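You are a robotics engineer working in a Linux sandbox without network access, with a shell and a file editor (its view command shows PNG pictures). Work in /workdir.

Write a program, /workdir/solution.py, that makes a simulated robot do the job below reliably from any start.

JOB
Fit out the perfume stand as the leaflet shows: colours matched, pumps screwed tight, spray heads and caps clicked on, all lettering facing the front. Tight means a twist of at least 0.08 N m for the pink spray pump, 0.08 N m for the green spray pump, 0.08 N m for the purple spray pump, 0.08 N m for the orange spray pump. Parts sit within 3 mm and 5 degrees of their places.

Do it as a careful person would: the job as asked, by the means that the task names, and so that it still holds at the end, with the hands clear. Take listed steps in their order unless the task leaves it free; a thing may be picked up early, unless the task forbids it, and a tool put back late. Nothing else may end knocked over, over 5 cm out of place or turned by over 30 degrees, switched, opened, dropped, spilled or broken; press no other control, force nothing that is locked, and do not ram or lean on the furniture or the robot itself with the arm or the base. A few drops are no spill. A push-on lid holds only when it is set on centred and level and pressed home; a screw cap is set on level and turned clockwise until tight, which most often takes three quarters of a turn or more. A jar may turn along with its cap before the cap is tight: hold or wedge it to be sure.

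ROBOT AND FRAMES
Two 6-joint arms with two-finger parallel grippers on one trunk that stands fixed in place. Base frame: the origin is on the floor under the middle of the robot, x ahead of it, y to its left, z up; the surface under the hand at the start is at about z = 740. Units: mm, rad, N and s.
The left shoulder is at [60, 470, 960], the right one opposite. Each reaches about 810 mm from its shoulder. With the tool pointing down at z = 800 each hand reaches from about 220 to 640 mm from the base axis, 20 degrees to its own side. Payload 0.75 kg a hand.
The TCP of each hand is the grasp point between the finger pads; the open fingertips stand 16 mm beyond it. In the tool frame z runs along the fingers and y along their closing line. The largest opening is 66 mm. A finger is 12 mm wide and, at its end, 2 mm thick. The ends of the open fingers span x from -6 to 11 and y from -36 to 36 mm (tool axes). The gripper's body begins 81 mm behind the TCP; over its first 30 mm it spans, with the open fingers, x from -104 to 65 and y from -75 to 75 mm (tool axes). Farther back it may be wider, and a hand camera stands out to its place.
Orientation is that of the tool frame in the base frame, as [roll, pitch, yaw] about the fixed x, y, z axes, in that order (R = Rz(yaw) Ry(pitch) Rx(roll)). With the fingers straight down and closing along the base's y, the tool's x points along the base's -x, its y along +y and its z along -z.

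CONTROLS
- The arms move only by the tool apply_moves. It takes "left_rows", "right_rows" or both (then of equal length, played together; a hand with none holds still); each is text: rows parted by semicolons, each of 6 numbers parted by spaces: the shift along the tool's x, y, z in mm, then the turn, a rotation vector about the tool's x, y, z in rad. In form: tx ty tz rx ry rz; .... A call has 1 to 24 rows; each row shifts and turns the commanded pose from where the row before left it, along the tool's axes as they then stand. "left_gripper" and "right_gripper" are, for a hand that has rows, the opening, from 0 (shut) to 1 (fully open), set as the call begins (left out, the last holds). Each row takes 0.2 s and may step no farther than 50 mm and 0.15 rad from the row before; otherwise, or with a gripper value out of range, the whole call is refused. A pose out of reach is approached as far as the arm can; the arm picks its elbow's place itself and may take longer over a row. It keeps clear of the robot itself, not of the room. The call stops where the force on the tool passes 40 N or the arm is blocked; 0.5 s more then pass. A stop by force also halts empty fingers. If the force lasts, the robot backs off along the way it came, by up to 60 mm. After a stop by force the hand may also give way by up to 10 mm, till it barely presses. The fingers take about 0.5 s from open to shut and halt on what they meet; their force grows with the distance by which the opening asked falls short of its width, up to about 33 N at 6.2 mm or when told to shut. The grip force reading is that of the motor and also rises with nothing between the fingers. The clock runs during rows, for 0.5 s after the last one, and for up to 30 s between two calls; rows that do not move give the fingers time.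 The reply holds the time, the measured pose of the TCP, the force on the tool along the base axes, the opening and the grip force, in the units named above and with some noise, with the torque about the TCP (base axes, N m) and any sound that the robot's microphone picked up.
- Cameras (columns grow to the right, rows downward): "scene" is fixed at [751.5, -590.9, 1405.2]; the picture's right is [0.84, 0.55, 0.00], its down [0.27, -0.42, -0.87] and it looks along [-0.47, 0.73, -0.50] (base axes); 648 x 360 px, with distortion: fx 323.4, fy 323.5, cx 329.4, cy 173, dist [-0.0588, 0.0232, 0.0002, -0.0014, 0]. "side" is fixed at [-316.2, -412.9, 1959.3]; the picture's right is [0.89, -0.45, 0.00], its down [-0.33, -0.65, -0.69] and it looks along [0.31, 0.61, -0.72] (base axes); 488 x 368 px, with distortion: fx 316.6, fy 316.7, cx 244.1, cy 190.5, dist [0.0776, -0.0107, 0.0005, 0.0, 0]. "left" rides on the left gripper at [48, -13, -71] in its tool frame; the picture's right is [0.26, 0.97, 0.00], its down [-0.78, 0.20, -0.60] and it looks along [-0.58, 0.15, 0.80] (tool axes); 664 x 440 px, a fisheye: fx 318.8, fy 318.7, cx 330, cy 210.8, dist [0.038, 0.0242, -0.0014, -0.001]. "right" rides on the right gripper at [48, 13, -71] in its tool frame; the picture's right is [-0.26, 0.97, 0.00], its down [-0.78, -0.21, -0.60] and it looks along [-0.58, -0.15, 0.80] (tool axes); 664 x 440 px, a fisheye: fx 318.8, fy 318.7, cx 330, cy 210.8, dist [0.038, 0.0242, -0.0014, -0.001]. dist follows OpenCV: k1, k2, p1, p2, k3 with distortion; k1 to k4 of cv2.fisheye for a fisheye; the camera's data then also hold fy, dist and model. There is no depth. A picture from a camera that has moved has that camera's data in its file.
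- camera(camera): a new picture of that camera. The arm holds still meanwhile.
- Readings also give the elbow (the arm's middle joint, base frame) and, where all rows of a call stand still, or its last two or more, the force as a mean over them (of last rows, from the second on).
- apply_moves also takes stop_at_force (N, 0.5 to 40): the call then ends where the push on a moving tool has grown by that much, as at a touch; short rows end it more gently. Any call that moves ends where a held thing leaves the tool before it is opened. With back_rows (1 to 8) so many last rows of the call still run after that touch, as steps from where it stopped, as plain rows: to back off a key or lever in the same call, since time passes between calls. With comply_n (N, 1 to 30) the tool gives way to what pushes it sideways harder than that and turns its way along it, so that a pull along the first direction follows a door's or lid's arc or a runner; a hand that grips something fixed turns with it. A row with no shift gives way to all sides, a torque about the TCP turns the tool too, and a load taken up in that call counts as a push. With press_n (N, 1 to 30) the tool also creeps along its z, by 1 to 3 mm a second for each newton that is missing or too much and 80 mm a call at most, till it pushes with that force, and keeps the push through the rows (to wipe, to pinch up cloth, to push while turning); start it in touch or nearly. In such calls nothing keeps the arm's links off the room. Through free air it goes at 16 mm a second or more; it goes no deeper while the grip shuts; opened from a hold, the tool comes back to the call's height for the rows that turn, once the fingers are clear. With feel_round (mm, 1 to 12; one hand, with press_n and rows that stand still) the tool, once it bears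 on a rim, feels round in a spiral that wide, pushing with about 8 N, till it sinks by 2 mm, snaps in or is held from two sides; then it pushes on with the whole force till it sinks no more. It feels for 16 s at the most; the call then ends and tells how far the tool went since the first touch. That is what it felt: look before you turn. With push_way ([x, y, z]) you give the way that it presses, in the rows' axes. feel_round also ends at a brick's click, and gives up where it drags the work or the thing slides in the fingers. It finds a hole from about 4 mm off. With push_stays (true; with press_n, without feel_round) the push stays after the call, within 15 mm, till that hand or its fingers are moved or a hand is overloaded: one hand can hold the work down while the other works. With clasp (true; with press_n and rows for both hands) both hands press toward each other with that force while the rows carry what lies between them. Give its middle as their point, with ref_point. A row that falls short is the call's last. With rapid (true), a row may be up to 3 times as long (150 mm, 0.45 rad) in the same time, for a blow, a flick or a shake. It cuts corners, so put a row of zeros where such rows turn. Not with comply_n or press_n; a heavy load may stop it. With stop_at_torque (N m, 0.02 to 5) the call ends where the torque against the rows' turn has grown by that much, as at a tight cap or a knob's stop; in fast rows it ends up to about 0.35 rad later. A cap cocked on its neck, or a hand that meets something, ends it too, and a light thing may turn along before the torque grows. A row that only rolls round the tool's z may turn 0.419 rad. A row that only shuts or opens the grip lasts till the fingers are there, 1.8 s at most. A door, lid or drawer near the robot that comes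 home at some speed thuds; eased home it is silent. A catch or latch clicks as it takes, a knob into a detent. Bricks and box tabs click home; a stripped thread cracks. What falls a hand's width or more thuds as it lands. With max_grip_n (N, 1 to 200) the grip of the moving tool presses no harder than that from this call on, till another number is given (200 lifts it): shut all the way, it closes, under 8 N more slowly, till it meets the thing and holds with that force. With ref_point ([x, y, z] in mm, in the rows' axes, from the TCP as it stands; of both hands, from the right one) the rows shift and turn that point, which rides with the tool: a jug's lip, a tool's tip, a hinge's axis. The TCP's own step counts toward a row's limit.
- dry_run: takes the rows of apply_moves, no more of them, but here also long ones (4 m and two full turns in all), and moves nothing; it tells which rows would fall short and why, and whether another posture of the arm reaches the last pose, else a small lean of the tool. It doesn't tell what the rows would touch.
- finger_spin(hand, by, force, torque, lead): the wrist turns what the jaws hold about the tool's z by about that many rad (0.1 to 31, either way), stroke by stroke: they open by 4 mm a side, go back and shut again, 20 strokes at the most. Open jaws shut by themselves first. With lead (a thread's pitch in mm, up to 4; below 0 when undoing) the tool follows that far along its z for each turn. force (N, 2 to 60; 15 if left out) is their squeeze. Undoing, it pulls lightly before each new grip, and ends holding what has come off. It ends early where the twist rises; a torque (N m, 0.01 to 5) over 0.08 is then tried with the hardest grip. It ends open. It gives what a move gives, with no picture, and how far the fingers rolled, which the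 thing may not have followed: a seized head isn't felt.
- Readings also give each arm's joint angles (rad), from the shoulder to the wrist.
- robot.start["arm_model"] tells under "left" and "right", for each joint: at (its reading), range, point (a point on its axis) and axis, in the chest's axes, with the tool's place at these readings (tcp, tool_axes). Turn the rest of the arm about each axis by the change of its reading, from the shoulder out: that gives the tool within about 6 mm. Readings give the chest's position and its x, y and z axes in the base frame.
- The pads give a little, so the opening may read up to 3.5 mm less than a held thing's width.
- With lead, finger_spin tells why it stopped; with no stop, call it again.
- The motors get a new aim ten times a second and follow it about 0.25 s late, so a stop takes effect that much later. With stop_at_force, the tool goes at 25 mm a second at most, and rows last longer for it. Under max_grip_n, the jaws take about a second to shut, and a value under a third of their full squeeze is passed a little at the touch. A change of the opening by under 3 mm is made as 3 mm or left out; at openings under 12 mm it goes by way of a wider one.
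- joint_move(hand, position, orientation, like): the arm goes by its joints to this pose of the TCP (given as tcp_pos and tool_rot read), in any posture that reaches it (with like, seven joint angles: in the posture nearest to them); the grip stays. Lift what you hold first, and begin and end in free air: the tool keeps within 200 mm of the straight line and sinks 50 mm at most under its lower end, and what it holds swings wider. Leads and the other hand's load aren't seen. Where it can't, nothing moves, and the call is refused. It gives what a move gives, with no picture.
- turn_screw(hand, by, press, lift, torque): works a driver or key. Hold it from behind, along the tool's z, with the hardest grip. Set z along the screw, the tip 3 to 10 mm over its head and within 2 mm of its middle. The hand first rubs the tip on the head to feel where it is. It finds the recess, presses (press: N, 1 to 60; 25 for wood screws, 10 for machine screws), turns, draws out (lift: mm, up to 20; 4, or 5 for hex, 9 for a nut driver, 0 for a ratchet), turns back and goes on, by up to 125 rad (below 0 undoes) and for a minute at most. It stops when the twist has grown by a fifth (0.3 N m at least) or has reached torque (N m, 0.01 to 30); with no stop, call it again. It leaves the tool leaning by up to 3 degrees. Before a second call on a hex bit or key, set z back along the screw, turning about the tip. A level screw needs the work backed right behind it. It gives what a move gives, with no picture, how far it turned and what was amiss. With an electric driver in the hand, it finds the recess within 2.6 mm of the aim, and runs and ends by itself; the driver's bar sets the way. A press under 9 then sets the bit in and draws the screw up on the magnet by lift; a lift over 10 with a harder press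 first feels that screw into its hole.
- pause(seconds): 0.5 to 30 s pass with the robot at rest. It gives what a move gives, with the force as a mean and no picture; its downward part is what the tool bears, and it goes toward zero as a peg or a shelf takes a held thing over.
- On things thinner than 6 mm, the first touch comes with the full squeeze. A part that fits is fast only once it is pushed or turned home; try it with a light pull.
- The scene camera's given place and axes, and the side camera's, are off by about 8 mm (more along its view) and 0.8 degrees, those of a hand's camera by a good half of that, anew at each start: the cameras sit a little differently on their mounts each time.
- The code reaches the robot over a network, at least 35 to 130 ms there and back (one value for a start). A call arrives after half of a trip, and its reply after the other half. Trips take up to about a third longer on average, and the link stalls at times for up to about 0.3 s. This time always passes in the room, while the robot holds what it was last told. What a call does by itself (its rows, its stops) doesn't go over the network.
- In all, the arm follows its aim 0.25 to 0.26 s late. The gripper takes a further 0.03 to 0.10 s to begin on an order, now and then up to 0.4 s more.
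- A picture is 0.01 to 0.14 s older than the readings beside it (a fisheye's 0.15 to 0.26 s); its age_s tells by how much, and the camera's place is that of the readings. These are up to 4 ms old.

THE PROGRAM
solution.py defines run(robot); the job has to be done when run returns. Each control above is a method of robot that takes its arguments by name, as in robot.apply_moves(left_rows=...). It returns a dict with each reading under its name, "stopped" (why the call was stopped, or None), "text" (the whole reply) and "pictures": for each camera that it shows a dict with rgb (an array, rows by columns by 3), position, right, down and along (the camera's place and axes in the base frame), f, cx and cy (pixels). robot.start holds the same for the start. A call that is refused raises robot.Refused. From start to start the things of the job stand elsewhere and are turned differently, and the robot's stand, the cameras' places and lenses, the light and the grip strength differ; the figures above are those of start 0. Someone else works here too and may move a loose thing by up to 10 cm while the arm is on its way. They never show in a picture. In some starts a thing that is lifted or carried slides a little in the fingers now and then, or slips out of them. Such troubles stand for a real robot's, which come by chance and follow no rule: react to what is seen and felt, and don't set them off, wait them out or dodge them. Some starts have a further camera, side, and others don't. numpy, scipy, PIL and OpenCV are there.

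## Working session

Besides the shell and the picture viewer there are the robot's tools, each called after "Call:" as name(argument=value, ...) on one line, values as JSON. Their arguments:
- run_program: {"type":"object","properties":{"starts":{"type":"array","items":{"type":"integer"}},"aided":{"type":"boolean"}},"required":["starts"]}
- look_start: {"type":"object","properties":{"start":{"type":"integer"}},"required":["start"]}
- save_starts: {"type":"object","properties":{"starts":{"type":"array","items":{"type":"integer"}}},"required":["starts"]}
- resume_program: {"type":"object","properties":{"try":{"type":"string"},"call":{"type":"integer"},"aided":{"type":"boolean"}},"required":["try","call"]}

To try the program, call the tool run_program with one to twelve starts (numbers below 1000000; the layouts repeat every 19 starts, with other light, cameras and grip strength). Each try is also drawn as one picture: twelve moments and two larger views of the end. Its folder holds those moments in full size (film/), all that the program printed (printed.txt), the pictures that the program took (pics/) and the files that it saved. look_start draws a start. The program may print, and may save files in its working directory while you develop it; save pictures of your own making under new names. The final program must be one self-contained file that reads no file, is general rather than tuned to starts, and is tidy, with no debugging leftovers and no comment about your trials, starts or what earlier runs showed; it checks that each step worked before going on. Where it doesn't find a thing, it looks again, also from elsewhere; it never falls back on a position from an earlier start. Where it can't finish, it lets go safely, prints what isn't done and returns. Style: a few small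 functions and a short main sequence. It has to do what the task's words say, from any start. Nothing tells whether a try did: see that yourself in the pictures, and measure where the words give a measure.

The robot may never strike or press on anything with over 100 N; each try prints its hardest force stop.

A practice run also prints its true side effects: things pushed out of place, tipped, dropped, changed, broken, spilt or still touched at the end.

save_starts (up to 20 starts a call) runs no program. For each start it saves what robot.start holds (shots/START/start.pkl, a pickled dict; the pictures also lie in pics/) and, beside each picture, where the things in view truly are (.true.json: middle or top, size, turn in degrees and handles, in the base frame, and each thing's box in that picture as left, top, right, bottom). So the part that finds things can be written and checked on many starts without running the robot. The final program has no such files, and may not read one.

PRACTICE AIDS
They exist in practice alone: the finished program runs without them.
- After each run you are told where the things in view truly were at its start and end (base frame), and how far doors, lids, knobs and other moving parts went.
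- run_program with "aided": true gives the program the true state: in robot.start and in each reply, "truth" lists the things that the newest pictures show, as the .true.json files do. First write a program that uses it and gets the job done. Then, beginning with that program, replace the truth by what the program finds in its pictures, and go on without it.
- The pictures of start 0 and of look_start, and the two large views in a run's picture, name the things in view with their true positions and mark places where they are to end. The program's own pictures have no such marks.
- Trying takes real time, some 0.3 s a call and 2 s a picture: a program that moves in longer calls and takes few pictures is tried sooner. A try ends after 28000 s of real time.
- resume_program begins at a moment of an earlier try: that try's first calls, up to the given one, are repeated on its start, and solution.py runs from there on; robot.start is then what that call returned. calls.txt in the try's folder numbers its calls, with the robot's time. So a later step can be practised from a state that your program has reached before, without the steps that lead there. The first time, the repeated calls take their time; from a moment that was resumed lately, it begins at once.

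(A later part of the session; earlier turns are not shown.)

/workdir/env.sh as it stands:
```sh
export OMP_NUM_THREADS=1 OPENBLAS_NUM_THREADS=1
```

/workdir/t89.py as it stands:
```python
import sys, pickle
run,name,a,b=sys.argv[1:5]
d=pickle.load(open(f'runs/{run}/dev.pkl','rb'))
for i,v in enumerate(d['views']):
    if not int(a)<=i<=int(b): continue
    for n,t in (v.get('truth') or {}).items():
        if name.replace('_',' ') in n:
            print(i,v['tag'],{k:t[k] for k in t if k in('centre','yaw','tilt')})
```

Call:
run_program(starts=[243,262,230,233,237,238,239,242,244,245,246,231], aided=true)

```text
start 243: the program ran to its end; ended at 1313 s after 841 calls; force stops 0; side effects: none; picture: runs/033_start243/film.png
truly, at the start (base frame, mm): tester stand middle [512.0, 140.0, 755.0], turned -105.0 degrees; pink perfume bottle middle [572.0, 391.0, 783.0], turned 131.0 degrees; green perfume bottle middle [436.0, 464.0, 783.0], turned -70.0 degrees; purple perfume bottle middle [637.0, 382.0, 756.0], turned -100.0 degrees; orange perfume bottle middle [465.0, 341.0, 783.0], turned 143.0 degrees; name plate middle [395.0, 396.0, 760.0], turned -83.0 degrees; pink spray pump middle [540.0, -88.0, 791.0], turned -90.0 degrees; pink spray head middle [381.0, -197.0, 755.0], turned -116.0 degrees; pink perfume cap middle [465.0, -133.0, 767.0], turned -90.0 degrees; green spray pump middle [540.0, -178.0, 791.0], turned -90.0 degrees; green spray head middle [400.0, -43.0, 755.0], turned -90.0 degrees; green perfume cap middle [465.0, -88.0, 767.0], turned -90.0 degrees; purple spray pump middle [540.0, -43.0, 791.0], turned -90.0 degrees; purple spray head middle [400.0, -133.0, 755.0], turned -90.0 degrees; purple perfume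 cap middle [465.0, -178.0, 767.0], turned -90.0 degrees; orange spray pump middle [540.0, -133.0, 791.0], turned -90.0 degrees
truly, at the end (base frame, mm): tester stand middle [512.0, 140.0, 755.0], turned -105.0 degrees; pink perfume bottle middle [544.0, 220.0, 785.0], turned -105.0 degrees; green perfume bottle middle [529.0, 164.0, 785.0], turned -105.0 degrees; purple perfume bottle middle [515.0, 109.0, 785.0], turned -105.0 degrees; orange perfume bottle middle [500.0, 55.0, 785.0], turned -105.0 degrees; name plate middle [484.0, 146.0, 772.0], turned -105.0 degrees; pink spray pump middle [544.0, 220.0, 798.0], turned 159.0 degrees; pink perfume cap middle [544.0, 220.0, 829.0], turned -86.0 degrees; green perfume cap middle [529.0, 164.0, 829.0], turned -15.0 degrees; purple spray pump middle [515.0, 109.0, 798.0], turned 58.0 degrees; purple perfume cap middle [515.0, 109.0, 829.0], turned -33.0 degrees; orange spray pump middle [500.0, 55.0, 798.0], turned 134.0 degrees; orange perfume cap middle [500.0, 55.0, 829.0], turned -104.0 degrees; bottle board middle [478.0, 407.0, 748.0], turned -83.0 degrees; blue towel middle [476.0, -586.0, 745.0], its own corners [[470.0, -641.0, 748.0], [341.0, -755.0, 743.0], [583.0, -757.0, 743.0], [629.0, -459.0, 743.0]], 72% lying open; mask bowl middle [395.0, -826.0, 766.0], turned -90.0 degrees
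things are not as they seemed
the purple head does not go into its seat
the pink cap is not where it was
Not done: nothing

start 262: the program ran to its end; ended at 1260 s after 791 calls; force stops 0; side effects: none; picture: runs/033_start262/film.png
truly, at the start (base frame, mm): tester stand middle [512.0, 140.0, 755.0], turned -105.0 degrees; pink perfume bottle middle [572.0, 391.0, 783.0], turned 131.0 degrees; green perfume bottle middle [436.0, 464.0, 783.0], turned -70.0 degrees; purple perfume bottle middle [637.0, 382.0, 756.0], turned -100.0 degrees; orange perfume bottle middle [465.0, 341.0, 783.0], turned 143.0 degrees; name plate middle [395.0, 396.0, 760.0], turned -83.0 degrees; pink spray pump middle [540.0, -88.0, 791.0], turned -90.0 degrees; pink spray head middle [381.0, -197.0, 755.0], turned -116.0 degrees; pink perfume cap middle [465.0, -133.0, 767.0], turned -90.0 degrees; green spray pump middle [540.0, -178.0, 791.0], turned -90.0 degrees; green spray head middle [400.0, -43.0, 755.0], turned -90.0 degrees; green perfume cap middle [465.0, -88.0, 767.0], turned -90.0 degrees; purple spray pump middle [540.0, -43.0, 791.0], turned -90.0 degrees; purple spray head middle [400.0, -133.0, 755.0], turned -90.0 degrees; purple perfume cap middle [465.0, -178.0, 767.0], turned -90.0 degrees; orange spray pump middle [540.0, -133.0, 791.0], turned -90.0 degrees
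truly, at the end (base frame, mm): tester stand middle [512.0, 140.0, 755.0], turned -105.0 degrees; pink perfume bottle middle [544.0, 220.0, 785.0], turned -105.0 degrees; green perfume bottle middle [529.0, 165.0, 785.0], turned -104.0 degrees; purple perfume bottle middle [515.0, 109.0, 785.0], turned -105.0 degrees; orange perfume bottle middle [501.0, 54.0, 785.0], turned -104.0 degrees; name plate middle [484.0, 148.0, 772.0], turned -105.0 degrees; pink perfume cap middle [544.0, 220.0, 829.0], turned -92.0 degrees; green spray pump middle [529.0, 165.0, 798.0], turned 47.0 degrees; green perfume cap middle [529.0, 165.0, 829.0], turned -45.0 degrees; purple spray pump middle [515.0, 109.0, 798.0], turned 64.0 degrees; purple perfume cap middle [515.0, 109.0, 829.0], turned -57.0 degrees; orange spray pump middle [501.0, 54.0, 798.0], turned 138.0 degrees; orange perfume cap middle [501.0, 54.0, 829.0], turned -92.0 degrees; bottle board middle [476.0, 407.0, 748.0], turned -83.0 degrees; blue towel middle [476.0, -586.0, 745.0], its own corners [[470.0, -641.0, 748.0], [341.0, -755.0, 743.0], [583.0, -757.0, 743.0], [629.0, -459.0, 743.0]], 72% lying open; mask bowl middle [395.0, -826.0, 766.0], turned -90.0 degrees
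things are not as they seemed
the pink cap is not where it was
Not done: nothing

start 230: the program ran to its end; ended at 1331 s after 837 calls; force stops 0; side effects: none; picture: runs/033_start230/film.png
truly, at the start (base frame, mm): tester stand middle [498.0, 52.0, 755.0], turned 85.0 degrees; pink perfume bottle middle [642.0, 319.0, 775.0], turned -39.0 degrees; green perfume bottle middle [379.0, 408.0, 756.0], turned 121.0 degrees; purple perfume bottle middle [544.0, 229.0, 783.0], turned -68.0 degrees; orange perfume bottle middle [447.0, 218.0, 783.0], turned -4.0 degrees; name plate middle [362.0, 268.0, 760.0], turned -89.0 degrees; pink spray pump middle [540.0, -187.0, 791.0], turned -90.0 degrees; pink spray head middle [400.0, -278.0, 755.0], turned -90.0 degrees; pink perfume cap middle [465.0, -233.0, 767.0], turned -90.0 degrees; green spray pump middle [540.0, -278.0, 791.0], turned -90.0 degrees; green spray head middle [400.0, -143.0, 755.0], turned -90.0 degrees; green perfume cap middle [465.0, -188.0, 767.0], turned -90.0 degrees; purple spray pump middle [540.0, -143.0, 791.0], turned -90.0 degrees; purple spray head middle [400.0, -233.0, 755.0], turned -90.0 degrees; purple perfume cap middle [481.0, -294.0, 761.0], turned 149.0 degrees; orange spray pump middle [540.0, -233.0, 791.0], turned -90.0 degrees
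truly, at the end (base frame, mm): tester stand middle [498.0, 52.0, 755.0], turned 85.0 degrees; pink perfume bottle middle [479.0, -32.0, 785.0], turned 85.0 degrees; green perfume bottle middle [485.0, 25.0, 785.0], turned 85.0 degrees; purple perfume bottle middle [490.0, 81.0, 785.0], turned 85.0 degrees; orange perfume bottle middle [495.0, 139.0, 785.0], turned 85.0 degrees; name plate middle [527.0, 49.0, 772.0], turned 85.0 degrees; pink spray pump middle [479.0, -32.0, 798.0], turned 105.0 degrees; pink perfume cap middle [479.0, -32.0, 829.0], turned -88.0 degrees; green spray pump middle [485.0, 25.0, 798.0], turned 160.0 degrees; green perfume cap middle [485.0, 25.0, 829.0], turned -123.0 degrees; purple spray pump middle [490.0, 81.0, 798.0], turned 140.0 degrees; purple perfume cap middle [490.0, 81.0, 829.0], turned -5.0 degrees; orange spray pump middle [495.0, 139.0, 798.0], turned 173.0 degrees; orange perfume cap middle [495.0, 139.0, 829.0], turned -33.0 degrees; blue towel middle [476.0, -686.0, 745.0], its own corners [[470.0, -741.0, 748.0], [341.0, -855.0, 743.0], [583.0, -857.0, 743.0], [629.0, -559.0, 743.0]], 72% lying open; bottle board middle [447.0, 270.0, 748.0], turned -88.0 degrees
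the right hand did not get to its place
Not done: nothing

start 233: the program ran to its end; ended at 1290 s after 817 calls; force stops 0; side effects: none; picture: runs/033_start233/film.png
truly, at the start (base frame, mm): tester stand middle [367.0, 44.0, 755.0], turned -95.0 degrees; pink perfume bottle middle [490.0, 370.0, 756.0], turned 100.0 degrees; green perfume bottle middle [280.0, 343.0, 783.0], turned -79.0 degrees; purple perfume bottle middle [424.0, 235.0, 783.0], turned 143.0 degrees; orange perfume bottle middle [278.0, 187.0, 756.0], turned -24.0 degrees; name plate middle [236.0, 309.0, 760.0], turned -90.0 degrees; pink spray pump middle [384.0, -175.0, 791.0], turned -88.0 degrees; pink spray head middle [236.0, -276.0, 755.0], turned -38.0 degrees; pink perfume cap middle [311.0, -222.0, 767.0], turned -88.0 degrees; green spray pump middle [387.0, -265.0, 791.0], turned -88.0 degrees; green spray head middle [243.0, -134.0, 755.0], turned -88.0 degrees; green perfume cap middle [309.0, -177.0, 767.0], turned -88.0 degrees; purple spray pump middle [383.0, -130.0, 791.0], turned -88.0 degrees; purple spray head middle [246.0, -224.0, 755.0], turned -88.0 degrees; purple perfume cap middle [312.0, -267.0, 767.0], turned -88.0 degrees; orange spray pump middle [385.0, -220.0, 791.0], turned -88.0 degrees
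truly, at the end (base frame, mm): tester stand middle [367.0, 44.0, 755.0], turned -95.0 degrees; pink perfume bottle middle [384.0, 129.0, 785.0], turned -95.0 degrees; green perfume bottle middle [379.0, 72.0, 785.0], turned -95.0 degrees; purple perfume bottle middle [375.0, 14.0, 785.0], turned -95.0 degrees; orange perfume bottle middle [371.0, -42.0, 785.0], turned -96.0 degrees; name plate middle [338.0, 47.0, 772.0], turned -95.0 degrees; pink spray pump middle [384.0, 129.0, 798.0], turned 168.0 degrees; pink perfume cap middle [384.0, 129.0, 829.0], turned -112.0 degrees; green perfume cap middle [379.0, 72.0, 829.0], turned -142.0 degrees; purple spray pump middle [375.0, 14.0, 798.0], turned 99.0 degrees; purple perfume cap middle [375.0, 14.0, 829.0], turned -80.0 degrees; orange perfume cap middle [371.0, -42.0, 829.0], turned -91.0 degrees; blue towel middle [326.0, -686.0, 745.0], its own corners [[321.0, -741.0, 748.0], [191.0, -855.0, 743.0], [433.0, -857.0, 743.0], [479.0, -559.0, 743.0]], 72% lying open; bottle board middle [321.0, 308.0, 748.0], turned -90.0 degrees; pump board middle [313.0, -199.0, 771.0], turned -91.0 degrees
the green bottle does not go into its seat
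the green bottle does not go into its rest
Not done: nothing

start 237: the program ran to its end; ended at 1703 s after 1038 calls; force stops 0; side effects: none; picture: runs/033_start237/film.png
truly, at the start (base frame, mm): tester stand middle [475.0, 56.0, 755.0], turned -98.0 degrees; pink perfume bottle middle [639.0, 304.0, 775.0], turned 159.0 degrees; green perfume bottle middle [422.0, 346.0, 783.0], turned 11.0 degrees; purple perfume bottle middle [602.0, 219.0, 756.0], turned 49.0 degrees; orange perfume bottle middle [429.0, 279.0, 783.0], turned -107.0 degrees; name plate middle [366.0, 326.0, 760.0], turned -100.0 degrees; pink spray pump middle [483.0, -172.0, 761.0], turned -142.0 degrees; pink spray head middle [394.0, -261.0, 755.0], turned -160.0 degrees; pink perfume cap middle [444.0, -214.0, 767.0], turned -92.0 degrees; green spray pump middle [518.0, -261.0, 791.0], turned -92.0 degrees; green spray head middle [382.0, -122.0, 755.0], turned -92.0 degrees; green perfume cap middle [446.0, -169.0, 767.0], turned -92.0 degrees; purple spray pump middle [522.0, -126.0, 791.0], turned -92.0 degrees; purple spray head middle [379.0, -212.0, 755.0], turned -92.0 degrees; purple perfume cap middle [443.0, -259.0, 767.0], turned -92.0 degrees; orange spray pump middle [519.0, -216.0, 791.0], turned -92.0 degrees
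truly, at the end (base frame, mm): tester stand middle [475.0, 56.0, 755.0], turned -98.0 degrees; pink perfume bottle middle [498.0, 139.0, 785.0], turned -98.0 degrees; green perfume bottle middle [490.0, 82.0, 785.0], turned -98.0 degrees; purple perfume bottle middle [481.0, 25.0, 785.0], turned -8.0 degrees; orange perfume bottle middle [473.0, -30.0, 785.0], turned -98.0 degrees; name plate middle [447.0, 60.0, 772.0], turned -98.0 degrees; pink spray pump middle [498.0, 139.0, 798.0], turned -53.0 degrees; pink perfume cap middle [498.0, 139.0, 829.0], turned -61.0 degrees; green spray pump middle [490.0, 82.0, 798.0], turned 157.0 degrees; green perfume cap middle [490.0, 82.0, 829.0], turned -118.0 degrees; purple spray pump middle [481.0, 25.0, 798.0], turned 114.0 degrees; purple perfume cap middle [481.0, 25.0, 829.0], turned -19.0 degrees; orange spray pump middle [473.0, -30.0, 798.0], turned 115.0 degrees; orange perfume cap middle [473.0, -30.0, 829.0], turned -79.0 degrees; bottle board middle [451.0, 311.0, 748.0], turned -100.0 degrees; blue towel middle [476.0, -686.0, 745.0], its own corners [[470.0, -741.0, 748.0], [341.0, -855.0, 743.0], [583.0, -857.0, 743.0], [629.0, -559.0, 743.0]], 72% lying open
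the purple bottle does not go into its rest
the purple bottle does not go into its rest
the pink pump does not go into its seat
the left hand did not get to its place
the purple head is not where it was
the right hand did not get to its place
the purple cap is not where it was
the orange cap is not where it was
Not done: nothing

start 238: the program ran to its end; ended at 1215 s after 751 calls; force stops 0; side effects: none; picture: runs/033_start238/film.png
truly, at the start (base frame, mm): tester stand middle [316.0, 55.0, 755.0], turned -140.0 degrees; pink perfume bottle middle [401.0, 330.0, 783.0], turned 121.0 degrees; green perfume bottle middle [291.0, 401.0, 756.0], turned 167.0 degrees; purple perfume bottle middle [445.0, 247.0, 756.0], turned -89.0 degrees; orange perfume bottle middle [243.0, 300.0, 783.0], turned 79.0 degrees; name plate middle [209.0, 286.0, 760.0], turned -92.0 degrees; pink spray pump middle [390.0, -188.0, 791.0], turned -90.0 degrees; pink spray head middle [250.0, -278.0, 755.0], turned -90.0 degrees; pink perfume cap middle [315.0, -233.0, 767.0], turned -90.0 degrees; green spray pump middle [390.0, -278.0, 791.0], turned -90.0 degrees; green spray head middle [250.0, -143.0, 755.0], turned -90.0 degrees; green perfume cap middle [315.0, -188.0, 767.0], turned -90.0 degrees; purple spray pump middle [356.0, -112.0, 753.0], turned 156.0 degrees; purple spray head middle [250.0, -233.0, 755.0], turned -90.0 degrees; purple perfume cap middle [315.0, -278.0, 767.0], turned -90.0 degrees; orange spray pump middle [390.0, -233.0, 791.0], turned -90.0 degrees
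truly, at the end (base frame, mm): tester stand middle [316.0, 55.0, 755.0], turned -140.0 degrees; pink perfume bottle middle [388.0, 102.0, 785.0], turned -140.0 degrees; green perfume bottle middle [344.0, 65.0, 785.0], turned -140.0 degrees; purple perfume bottle middle [301.0, 28.0, 785.0], turned -141.0 degrees; orange perfume bottle middle [258.0, -9.0, 785.0], turned -141.0 degrees; name plate middle [297.0, 76.0, 772.0], turned -140.0 degrees; pink spray pump middle [388.0, 102.0, 798.0], turned 142.0 degrees; pink perfume cap middle [388.0, 102.0, 829.0], turned -144.0 degrees; green spray pump middle [344.0, 65.0, 798.0], turned 131.0 degrees; green perfume cap middle [344.0, 65.0, 829.0], turned -109.0 degrees; purple spray pump middle [301.0, 28.0, 798.0], turned 18.0 degrees; purple perfume cap middle [301.0, 28.0, 829.0], turned -62.0 degrees; orange spray pump middle [258.0, -9.0, 798.0], turned 130.0 degrees; orange perfume cap middle [258.0, -9.0, 829.0], turned -72.0 degrees; blue towel middle [326.0, -686.0, 745.0], its own corners [[320.0, -741.0, 748.0], [191.0, -855.0, 743.0], [433.0, -857.0, 743.0], [479.0, -559.0, 743.0]], 72% lying open; bottle board middle [293.0, 283.0, 748.0], turned -92.0 degrees
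the fingers did not close well on the green head
the green head is not where it was
Not done: nothing

start 239: the program ran to its end; ended at 1315 s after 762 calls; force stops 0; side effects: none; picture: runs/033_start239/film.png
truly, at the start (base frame, mm): tester stand middle [452.0, 92.0, 755.0], turned 102.0 degrees; pink perfume bottle middle [643.0, 391.0, 775.0], turned 45.0 degrees; green perfume bottle middle [376.0, 419.0, 783.0], turned -176.0 degrees; purple perfume bottle middle [491.0, 254.0, 756.0], turned -153.0 degrees; orange perfume bottle middle [383.0, 301.0, 783.0], turned -142.0 degrees; name plate middle [313.0, 327.0, 760.0], turned -74.0 degrees; pink spray pump middle [474.0, -141.0, 791.0], turned -91.0 degrees; pink spray head middle [333.0, -229.0, 755.0], turned -91.0 degrees; pink perfume cap middle [398.0, -185.0, 767.0], turned -91.0 degrees; green spray pump middle [473.0, -231.0, 791.0], turned -91.0 degrees; green spray head middle [335.0, -94.0, 755.0], turned -91.0 degrees; green perfume cap middle [399.0, -140.0, 767.0], turned -91.0 degrees; purple spray pump middle [447.0, -92.0, 763.0], turned -113.0 degrees; purple spray head middle [333.0, -184.0, 755.0], turned -91.0 degrees; purple perfume cap middle [398.0, -230.0, 767.0], turned -91.0 degrees; orange spray pump middle [473.0, -186.0, 791.0], turned -91.0 degrees
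truly, at the end (base frame, mm): tester stand middle [452.0, 92.0, 755.0], turned 102.0 degrees; pink perfume bottle middle [460.0, 6.0, 785.0], turned 102.0 degrees; green perfume bottle middle [447.0, 62.0, 785.0], turned 102.0 degrees; purple perfume bottle middle [436.0, 117.0, 785.0], turned 102.0 degrees; orange perfume bottle middle [424.0, 173.0, 785.0], turned 102.0 degrees; name plate middle [481.0, 98.0, 772.0], turned 102.0 degrees; pink spray pump middle [460.0, 6.0, 798.0], turned 104.0 degrees; pink perfume cap middle [460.0, 6.0, 829.0], turned -47.0 degrees; green spray pump middle [447.0, 62.0, 798.0], turned 82.0 degrees; green perfume cap middle [447.0, 62.0, 829.0], turned -138.0 degrees; purple spray pump middle [436.0, 117.0, 798.0], turned -63.0 degrees; purple perfume cap middle [436.0, 117.0, 829.0], turned 10.0 degrees; orange spray pump middle [424.0, 173.0, 798.0], turned 173.0 degrees; orange perfume cap middle [424.0, 173.0, 829.0], turned -36.0 degrees; bottle board middle [394.0, 351.0, 748.0], turned -74.0 degrees; blue towel middle [426.0, -636.0, 745.0], its own corners [[420.0, -691.0, 748.0], [291.0, -805.0, 743.0], [533.0, -807.0, 743.0], [579.0, -509.0, 743.0]], 72% lying open
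the pink cap is not where it was
Not done: nothing

start 242: the program ran to its end; ended at 1442 s after 949 calls; force stops 0; side effects: none; picture: runs/033_start242/film.png
truly, at the start (base frame, mm): tester stand middle [456.0, -11.0, 755.0], turned -79.0 degrees; pink perfume bottle middle [578.0, 122.0, 775.0], turned 130.0 degrees; green perfume bottle middle [451.0, 381.0, 756.0], turned 22.0 degrees; purple perfume bottle middle [668.0, 286.0, 775.0], turned 108.0 degrees; orange perfume bottle middle [423.0, 223.0, 783.0], turned -164.0 degrees; name plate middle [385.0, 240.0, 760.0], turned -90.0 degrees; pink spray pump middle [540.0, -237.0, 791.0], turned -90.0 degrees; pink spray head middle [400.0, -327.0, 755.0], turned -90.0 degrees; pink perfume cap middle [465.0, -282.0, 767.0], turned -90.0 degrees; green spray pump middle [540.0, -327.0, 791.0], turned -90.0 degrees; green spray head middle [400.0, -192.0, 755.0], turned -90.0 degrees; green perfume cap middle [465.0, -237.0, 767.0], turned -90.0 degrees; purple spray pump middle [540.0, -192.0, 791.0], turned -90.0 degrees; purple spray head middle [400.0, -282.0, 755.0], turned -90.0 degrees; purple perfume cap middle [465.0, -327.0, 767.0], turned -90.0 degrees; orange spray pump middle [540.0, -282.0, 791.0], turned -90.0 degrees
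truly, at the end (base frame, mm): tester stand middle [456.0, -11.0, 755.0], turned -78.0 degrees; pink perfume bottle middle [449.0, 75.0, 785.0], turned -78.0 degrees; green perfume bottle middle [460.0, 19.0, 785.0], turned -78.0 degrees; purple perfume bottle middle [472.0, -37.0, 785.0], turned -78.0 degrees; orange perfume bottle middle [484.0, -92.0, 785.0], turned -79.0 degrees; name plate middle [428.0, -17.0, 772.0], turned -78.0 degrees; pink spray pump middle [449.0, 75.0, 798.0], turned 163.0 degrees; pink perfume cap middle [449.0, 75.0, 829.0], turned -116.0 degrees; green spray pump middle [460.0, 19.0, 798.0], turned 133.0 degrees; green perfume cap middle [460.0, 19.0, 829.0], turned -104.0 degrees; purple spray pump middle [472.0, -37.0, 798.0], turned 114.0 degrees; purple perfume cap middle [472.0, -37.0, 829.0], turned -68.0 degrees; orange spray pump middle [484.0, -92.0, 798.0], turned 117.0 degrees; orange perfume cap middle [484.0, -92.0, 829.0], turned -170.0 degrees; blue towel middle [476.0, -736.0, 745.0], its own corners [[470.0, -791.0, 748.0], [341.0, -905.0, 743.0], [583.0, -907.0, 743.0], [629.0, -609.0, 743.0]], 72% lying open; pump board middle [469.0, -260.0, 771.0], turned -90.0 degrees
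the orange cap does not go into its seat
Not done: nothing

start 244: the program ran to its end; ended at 1422 s after 965 calls; force stops 0; side effects: none; picture: runs/033_start244/film.png
truly, at the start (base frame, mm): tester stand middle [308.0, -8.0, 755.0], turned -116.0 degrees; pink perfume bottle middle [464.0, 306.0, 775.0], turned 167.0 degrees; green perfume bottle middle [303.0, 296.0, 783.0], turned -20.0 degrees; purple perfume bottle middle [374.0, 259.0, 783.0], turned 74.0 degrees; orange perfume bottle middle [305.0, 205.0, 783.0], turned -97.0 degrees; name plate middle [235.0, 240.0, 760.0], turned -90.0 degrees; pink spray pump middle [390.0, -237.0, 791.0], turned -90.0 degrees; pink spray head middle [250.0, -328.0, 755.0], turned -90.0 degrees; pink perfume cap middle [315.0, -283.0, 767.0], turned -90.0 degrees; green spray pump middle [390.0, -328.0, 791.0], turned -90.0 degrees; green spray head middle [250.0, -193.0, 755.0], turned -90.0 degrees; green perfume cap middle [315.0, -238.0, 767.0], turned -90.0 degrees; purple spray pump middle [390.0, -193.0, 791.0], turned -90.0 degrees; purple spray head middle [250.0, -283.0, 755.0], turned -90.0 degrees; purple perfume cap middle [316.0, -344.0, 761.0], turned 166.0 degrees; orange spray pump middle [390.0, -283.0, 791.0], turned -90.0 degrees
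truly, at the end (base frame, mm): tester stand middle [308.0, -8.0, 755.0], turned -116.0 degrees; pink perfume bottle middle [354.0, 65.0, 785.0], turned -115.0 degrees; green perfume bottle middle [330.0, 13.0, 785.0], turned -116.0 degrees; purple perfume bottle middle [305.0, -38.0, 785.0], turned -116.0 degrees; orange perfume bottle middle [281.0, -90.0, 785.0], turned -116.0 degrees; name plate middle [282.0, 5.0, 772.0], turned -116.0 degrees; pink spray pump middle [354.0, 65.0, 798.0], turned 127.0 degrees; pink perfume cap middle [354.0, 65.0, 829.0], turned -119.0 degrees; green spray pump middle [330.0, 13.0, 798.0], turned 127.0 degrees; green perfume cap middle [330.0, 13.0, 829.0], turned -86.0 degrees; purple perfume cap middle [305.0, -38.0, 829.0], turned -127.0 degrees; orange spray pump middle [281.0, -90.0, 798.0], turned 129.0 degrees; orange perfume cap middle [281.0, -90.0, 829.0], turned -74.0 degrees; pump board middle [326.0, -262.0, 771.0], turned -89.0 degrees; blue towel middle [326.0, -736.0, 745.0], its own corners [[320.0, -791.0, 748.0], [191.0, -905.0, 743.0], [433.0, -907.0, 743.0], [479.0, -609.0, 743.0]], 72% lying open; bottle board middle [319.0, 240.0, 748.0], turned -90.0 degrees
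the purple cap does not go into its seat
the purple cap does not go into its seat
Not done: nothing

start 245: the program ran to its end; ended at 1126 s after 713 calls; force stops 0; side effects: none; picture: runs/033_start245/film.png
truly, at the start (base frame, mm): tester stand middle [318.0, 84.0, 755.0], turned -101.0 degrees; pink perfume bottle middle [493.0, 362.0, 775.0], turned -12.0 degrees; green perfume bottle middle [298.0, 381.0, 783.0], turned -101.0 degrees; purple perfume bottle middle [462.0, 231.0, 756.0], turned -135.0 degrees; orange perfume bottle middle [302.0, 311.0, 783.0], turned -94.0 degrees; name plate middle [230.0, 342.0, 760.0], turned -87.0 degrees; pink spray pump middle [390.0, -138.0, 791.0], turned -90.0 degrees; pink spray head middle [250.0, -228.0, 755.0], turned -90.0 degrees; pink perfume cap middle [315.0, -183.0, 767.0], turned -90.0 degrees; green spray pump middle [390.0, -228.0, 791.0], turned -90.0 degrees; green spray head middle [250.0, -93.0, 755.0], turned -90.0 degrees; green perfume cap middle [315.0, -138.0, 767.0], turned -90.0 degrees; purple spray pump middle [390.0, -93.0, 791.0], turned -90.0 degrees; purple spray head middle [250.0, -183.0, 755.0], turned -90.0 degrees; purple perfume cap middle [302.0, -246.0, 761.0], turned -165.0 degrees; orange spray pump middle [390.0, -183.0, 791.0], turned -90.0 degrees
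truly, at the end (base frame, mm): tester stand middle [318.0, 83.0, 755.0], turned -101.0 degrees; pink perfume bottle middle [345.0, 166.0, 785.0], turned -101.0 degrees; green perfume bottle middle [334.0, 109.0, 785.0], turned -101.0 degrees; purple perfume bottle middle [323.0, 54.0, 785.0], turned -101.0 degrees; orange perfume bottle middle [312.0, -3.0, 785.0], turned -101.0 degrees; name plate middle [289.0, 90.0, 772.0], turned -101.0 degrees; pink spray pump middle [345.0, 166.0, 798.0], turned 74.0 degrees; pink perfume cap middle [345.0, 166.0, 829.0], turned -117.0 degrees; green spray pump middle [334.0, 109.0, 798.0], turned 78.0 degrees; green perfume cap middle [334.0, 109.0, 829.0], turned -128.0 degrees; purple spray pump middle [323.0, 54.0, 798.0], turned 105.0 degrees; purple perfume cap middle [323.0, 54.0, 829.0], turned -176.0 degrees; orange spray pump middle [312.0, -3.0, 798.0], turned 110.0 degrees; orange perfume cap middle [312.0, -3.0, 829.0], turned -83.0 degrees; blue towel middle [326.0, -636.0, 745.0], its own corners [[320.0, -691.0, 748.0], [191.0, -805.0, 743.0], [433.0, -807.0, 743.0], [479.0, -509.0, 743.0]], 72% lying open; bottle board middle [316.0, 347.0, 748.0], turned -87.0 degrees
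Not done: nothing

start 246: the program ran to its end; ended at 1215 s after 813 calls; force stops 0; side effects: none; picture: runs/033_start246/film.png
truly, at the start (base frame, mm): tester stand middle [344.0, -81.0, 755.0], turned 159.0 degrees; pink perfume bottle middle [472.0, 82.0, 775.0], turned 165.0 degrees; green perfume bottle middle [327.0, 84.0, 756.0], turned 82.0 degrees; purple perfume bottle middle [510.0, 283.0, 756.0], turned -69.0 degrees; orange perfume bottle middle [336.0, 240.0, 783.0], turned 128.0 degrees; name plate middle [263.0, 215.0, 760.0], turned -95.0 degrees; pink spray pump middle [432.0, -278.0, 791.0], turned -89.0 degrees; pink spray head middle [294.0, -371.0, 755.0], turned -89.0 degrees; pink perfume cap middle [358.0, -325.0, 767.0], turned -89.0 degrees; green spray pump middle [434.0, -368.0, 791.0], turned -89.0 degrees; green spray head middle [283.0, -228.0, 755.0], turned -137.0 degrees; green perfume cap middle [357.0, -280.0, 767.0], turned -89.0 degrees; purple spray pump middle [432.0, -233.0, 791.0], turned -89.0 degrees; purple spray head middle [293.0, -326.0, 755.0], turned -89.0 degrees; purple perfume cap middle [359.0, -370.0, 767.0], turned -89.0 degrees; orange spray pump middle [433.0, -323.0, 791.0], turned -89.0 degrees
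truly, at the end (base frame, mm): tester stand middle [344.0, -81.0, 755.0], turned 159.0 degrees; pink perfume bottle middle [421.0, -122.0, 785.0], turned 159.0 degrees; green perfume bottle middle [367.0, -101.0, 785.0], turned 159.0 degrees; purple perfume bottle middle [314.0, -80.0, 785.0], turned 159.0 degrees; orange perfume bottle middle [261.0, -61.0, 785.0], turned 159.0 degrees; name plate middle [355.0, -54.0, 772.0], turned 159.0 degrees; pink spray pump middle [421.0, -122.0, 798.0], turned 116.0 degrees; pink perfume cap middle [421.0, -122.0, 829.0], turned -105.0 degrees; green spray pump middle [367.0, -101.0, 798.0], turned 129.0 degrees; green perfume cap middle [367.0, -101.0, 829.0], turned -65.0 degrees; purple spray pump middle [314.0, -80.0, 798.0], turned 114.0 degrees; purple perfume cap middle [314.0, -80.0, 829.0], turned -53.0 degrees; orange spray pump middle [261.0, -61.0, 798.0], turned 127.0 degrees; orange perfume cap middle [261.0, -61.0, 829.0], turned -174.0 degrees; pump board middle [361.0, -304.0, 771.0], turned -89.0 degrees; bottle board middle [347.0, 208.0, 748.0], turned -95.0 degrees
the gold plate is not where it was
Not done: nothing

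start 231: the program did not end by itself; ended at 110 s after 60 calls; force stops 0; side effects: none; picture: runs/033_start231/film.png
truly, at the start (base frame, mm): tester stand middle [323.0, -9.0, 755.0], turned -113.0 degrees; pink perfume bottle middle [481.0, 287.0, 775.0], turned 153.0 degrees; green perfume bottle middle [269.0, 273.0, 783.0], turned 46.0 degrees; purple perfume bottle middle [394.0, 189.0, 783.0], turned -95.0 degrees; orange perfume bottle middle [248.0, 102.0, 756.0], turned -22.0 degrees; name plate middle [235.0, 231.0, 760.0], turned -86.0 degrees; pink spray pump middle [390.0, -238.0, 791.0], turned -90.0 degrees; pink spray head middle [249.0, -346.0, 755.0], turned -115.0 degrees; pink perfume cap middle [315.0, -283.0, 767.0], turned -90.0 degrees; green spray pump middle [390.0, -328.0, 791.0], turned -90.0 degrees; green spray head middle [250.0, -193.0, 755.0], turned -90.0 degrees; green perfume cap middle [315.0, -238.0, 767.0], turned -90.0 degrees; purple spray pump middle [390.0, -193.0, 791.0], turned -90.0 degrees; purple spray head middle [250.0, -283.0, 755.0], turned -90.0 degrees; purple perfume cap middle [315.0, -328.0, 767.0], turned -90.0 degrees; orange spray pump middle [390.0, -283.0, 791.0], turned -90.0 degrees
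truly, at the end (base frame, mm): tester stand middle [323.0, -9.0, 755.0], turned -113.0 degrees; pink perfume bottle middle [481.0, 287.0, 775.0], turned 153.0 degrees; green perfume bottle middle [269.0, 273.0, 783.0], turned 46.0 degrees; purple perfume bottle middle [394.0, 189.0, 783.0], turned -95.0 degrees; orange perfume bottle middle [248.0, 102.0, 756.0], turned -22.0 degrees; name plate middle [235.0, 231.0, 760.0], turned -86.0 degrees; pink spray pump middle [390.0, -238.0, 791.0], turned -90.0 degrees; pink spray head middle [249.0, -346.0, 755.0], turned -115.0 degrees; pink perfume cap middle [315.0, -283.0, 767.0], turned -90.0 degrees; green spray pump middle [390.0, -328.0, 791.0], turned -90.0 degrees; green spray head middle [250.0, -193.0, 755.0], turned -90.0 degrees; green perfume cap middle [315.0, -238.0, 767.0], turned -90.0 degrees; purple spray pump middle [390.0, -193.0, 791.0], turned -90.0 degrees; purple spray head middle [250.0, -283.0, 755.0], turned -90.0 degrees; purple perfume cap middle [315.0, -328.0, 767.0], turned -90.0 degrees; orange spray pump middle [390.0, -283.0, 791.0], turned -90.0 degrees
```

```bash
cd /workdir; ls -la runs/033_start231; tail -5 runs/033_start231/printed.txt; tail -6 runs/033_start231/trace.txt | cut -c1-200; tail -3 runs/033_start231/calls.txt | cut -c1-200; free -m; (dmesg 2>/dev/null | tail -5); cat /sys/fs/cgroup/memory.max /sys/fs/cgroup/memory.events 2>/dev/null
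```

```text
total 1572
drwxr-xr-x   4 agent agent    4096 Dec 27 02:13 .
drwxr-xr-x 180 agent agent    4096 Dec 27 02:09 ..
-rw-r--r--   1 agent agent    1175 Jan  1  1970 calls.txt
drwxr-xr-x   2 agent agent    4096 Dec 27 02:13 film
-rw-r--r--   1 agent agent 1480891 Jan  1  1970 film.png
drwxr-xr-x   2 agent agent    4096 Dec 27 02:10 pics
-rw-r--r--   1 agent agent       0 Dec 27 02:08 printed.txt
-rw-r--r--   1 agent agent  104461 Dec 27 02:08 solution.py
58 107.5 s camera
59 110.0 s apply_moves
60 110.2 s camera
               total        used        free      shared  buff/cache   available
Mem:            3984         313        3734          13         122        3671
Swap:              0           0           0tail: cannot open 'runs/033_start231/trace.txt' for reading: No such file or directory
```

```bash
cd /workdir && . ./env.sh; grep -E "purple bottle|TROUBLE" runs/033_start237/trace.txt | cut -c1-210 | head -50; timeout 100 python t89.py 033_start237 purple_perfume_bottle 26 85 | awk '{k=$3$4$5$6$7$8$9$10} k!=p{print} {p=k}'
```

```text
c59 t107 v28 identify purple bottle ([571.29 248.74 755.68] [ 0.76 -0.65  0.  ]) [ 0.    0.   -8.24 -9.32]
c141 t272 v45 inspect purple bottle False [ 0.    0.   -8.24 -9.32]
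c143 t277 v46 inspect purple bottle True [ 0.    0.   -9.24 -9.32]
c143 t277 v46 TRANSFER purple bottle left lean [20.21 20.  ] False [350.   74.1 755.9]
c147 t288 v48 locate purple bottle [ 0.09 -0.52 -0.98] [-0.98 -0.   -0.56] 1.59
c156 t304 v49 hold purple bottle [ 0.51  1.54 -0.24] [  0.85 -17.17   0.38] [0.26 0.31 0.11 0.14 0.17 0.01 0.15 0.16 0.02] 168 31.50
c158 t306 v50 hold purple bottle [ 0.47  1.53 -0.11] [  0.8  -17.09   0.42] [0.25 0.32 0.1  0.15 0.26 0.11 0.14 0.16 0.01] 165 31.50
c160 t309 v50 TROUBLE the purple bottle does not go into its rest 
c165 t316 v51 hold purple bottle [-1.12  0.57  0.13] [0.08 1.86 0.85] [0.16 0.13 0.04 0.09 0.15 0.06 0.13 0.13 0.08] 165 31.50
c167 t317 v52 hold purple bottle [-1.16  0.61  0.34] [0.14 2.09 0.86] [0.16 0.12 0.05 0.09 0.15 0.05 0.14 0.13 0.08] 166 31.50
c169 t320 v52 TROUBLE the purple bottle does not go into its rest 
c174 t327 v53 hold purple bottle [-0.34  0.98  8.86] [-0.   -1.1   0.62] [0.17 0.09 0.08 0.07 0.01 0.08 0.27 0.21 0.17] 166 31.50
c176 t328 v54 hold purple bottle [-0.36  1.02 10.23] [ 0.12 -1.16  0.37] [0.16 0.   0.06 0.03 0.   0.09 0.28 0.26 0.25] 163 31.50
c191 t354 v59 identify purple bottle ([367.73  25.67 756.8 ] [ 0. -1. -0.]) [ 0.05  0.    0.   -5.  ]
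c222 t401 v67 inspect purple bottle True [ 0.84  0.    0.   -5.56]
c222 t401 v67 TRANSFER purple bottle right lean [30.19 60.  ] False [305.  40. 740.]
c227 t417 v69 locate purple bottle [-0.73 -0.96 -2.59] [-0.93  0.63 -0.01] 2.06
c237 t438 v70 hold purple bottle [ 0.39 -0.18  1.12] [ 0.07 -3.09 -0.35] [0.73] 209 31.50
c244 t446 v70 TRANSFER purple bottle left lean [14.72 15.  ] True [479.35  30.44 750.22]
c249 t459 v72 locate purple bottle [0.86 0.33 0.56] [-0.04  0.03  0.11] 1.99
c260 t478 v74 hold purple bottle [0.06 0.21 0.06] [-0.41  0.17  0.09] [0.86] 394 31.50
c262 t480 v75 hold purple bottle [ 0.04 -0.04 -0.12] [0.12 0.09 0.16] [0.9] 198 31.50
c274 t493 v77 hold purple bottle [-0.03  0.06  0.08] [-0.19 -0.17 -0.18] [0.86] 394 31.50
c276 t496 v78 hold purple bottle [ 0.02 -0.07 -0.04] [0.19 0.16 0.18] [0.9] 197 31.50
c287 t508 v79 stack purple bottle [ 0.74 -0.2   1.95] 0.95 0.95 162
c373 t621 v96 TROUBLE the pink pump does not go into its seat 
c523 t890 v121 stack purple bottle [ 0.56 -0.03  0.46] 0.89 0.89 182
c559 t951 v124 TROUBLE the left hand did not get to its place 
c744 t1230 v154 TROUBLE the purple head is not where it was 
c895 t1478 v184 TROUBLE the right hand did not get to its place 
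c902 t1486 v186 TROUBLE the purple cap is not where it was 
c920 t1524 v193 TROUBLE the orange cap is not where it was 
26 survey {'centre': [602.0, 219.0, 756.0], 'yaw': 49.0, 'tilt': 90}
48 work {'centre': [354.0, 35.0, 756.0], 'yaw': -1.0, 'tilt': 91}
50 work {'centre': [368.0, -6.0, 757.0], 'yaw': 29.0, 'tilt': 92}
51 work {'centre': [368.0, -8.0, 757.0], 'yaw': 30.0, 'tilt': 92}
52 work {'centre': [366.0, -6.0, 758.0], 'yaw': 0.0, 'tilt': 93}
53 work {'centre': [368.0, -9.0, 758.0], 'yaw': 0.0, 'tilt': 93}
54 work {'centre': [370.0, -13.0, 756.0], 'yaw': 0.0, 'tilt': 90}
69 work {'centre': [311.0, 39.0, 804.0], 'yaw': 180.0, 'tilt': 3}
70 work {'centre': [309.0, 37.0, 775.0], 'yaw': 180.0, 'tilt': 0}
72 work {'centre': [449.0, -1.0, 841.0], 'yaw': -8.0, 'tilt': 0}
73 work {'centre': [441.0, 41.0, 848.0], 'yaw': -8.0, 'tilt': 1}
74 work {'centre': [482.0, 25.0, 832.0], 'yaw': -8.0, 'tilt': 0}
75 work {'centre': [450.0, 6.0, 838.0], 'yaw': -8.0, 'tilt': 1}
76 work {'centre': [441.0, 37.0, 846.0], 'yaw': -8.0, 'tilt': 0}
77 work {'centre': [481.0, 26.0, 831.0], 'yaw': -8.0, 'tilt': 0}
78 work {'centre': [482.0, 25.0, 785.0], 'yaw': -8.0, 'tilt': 0}
```

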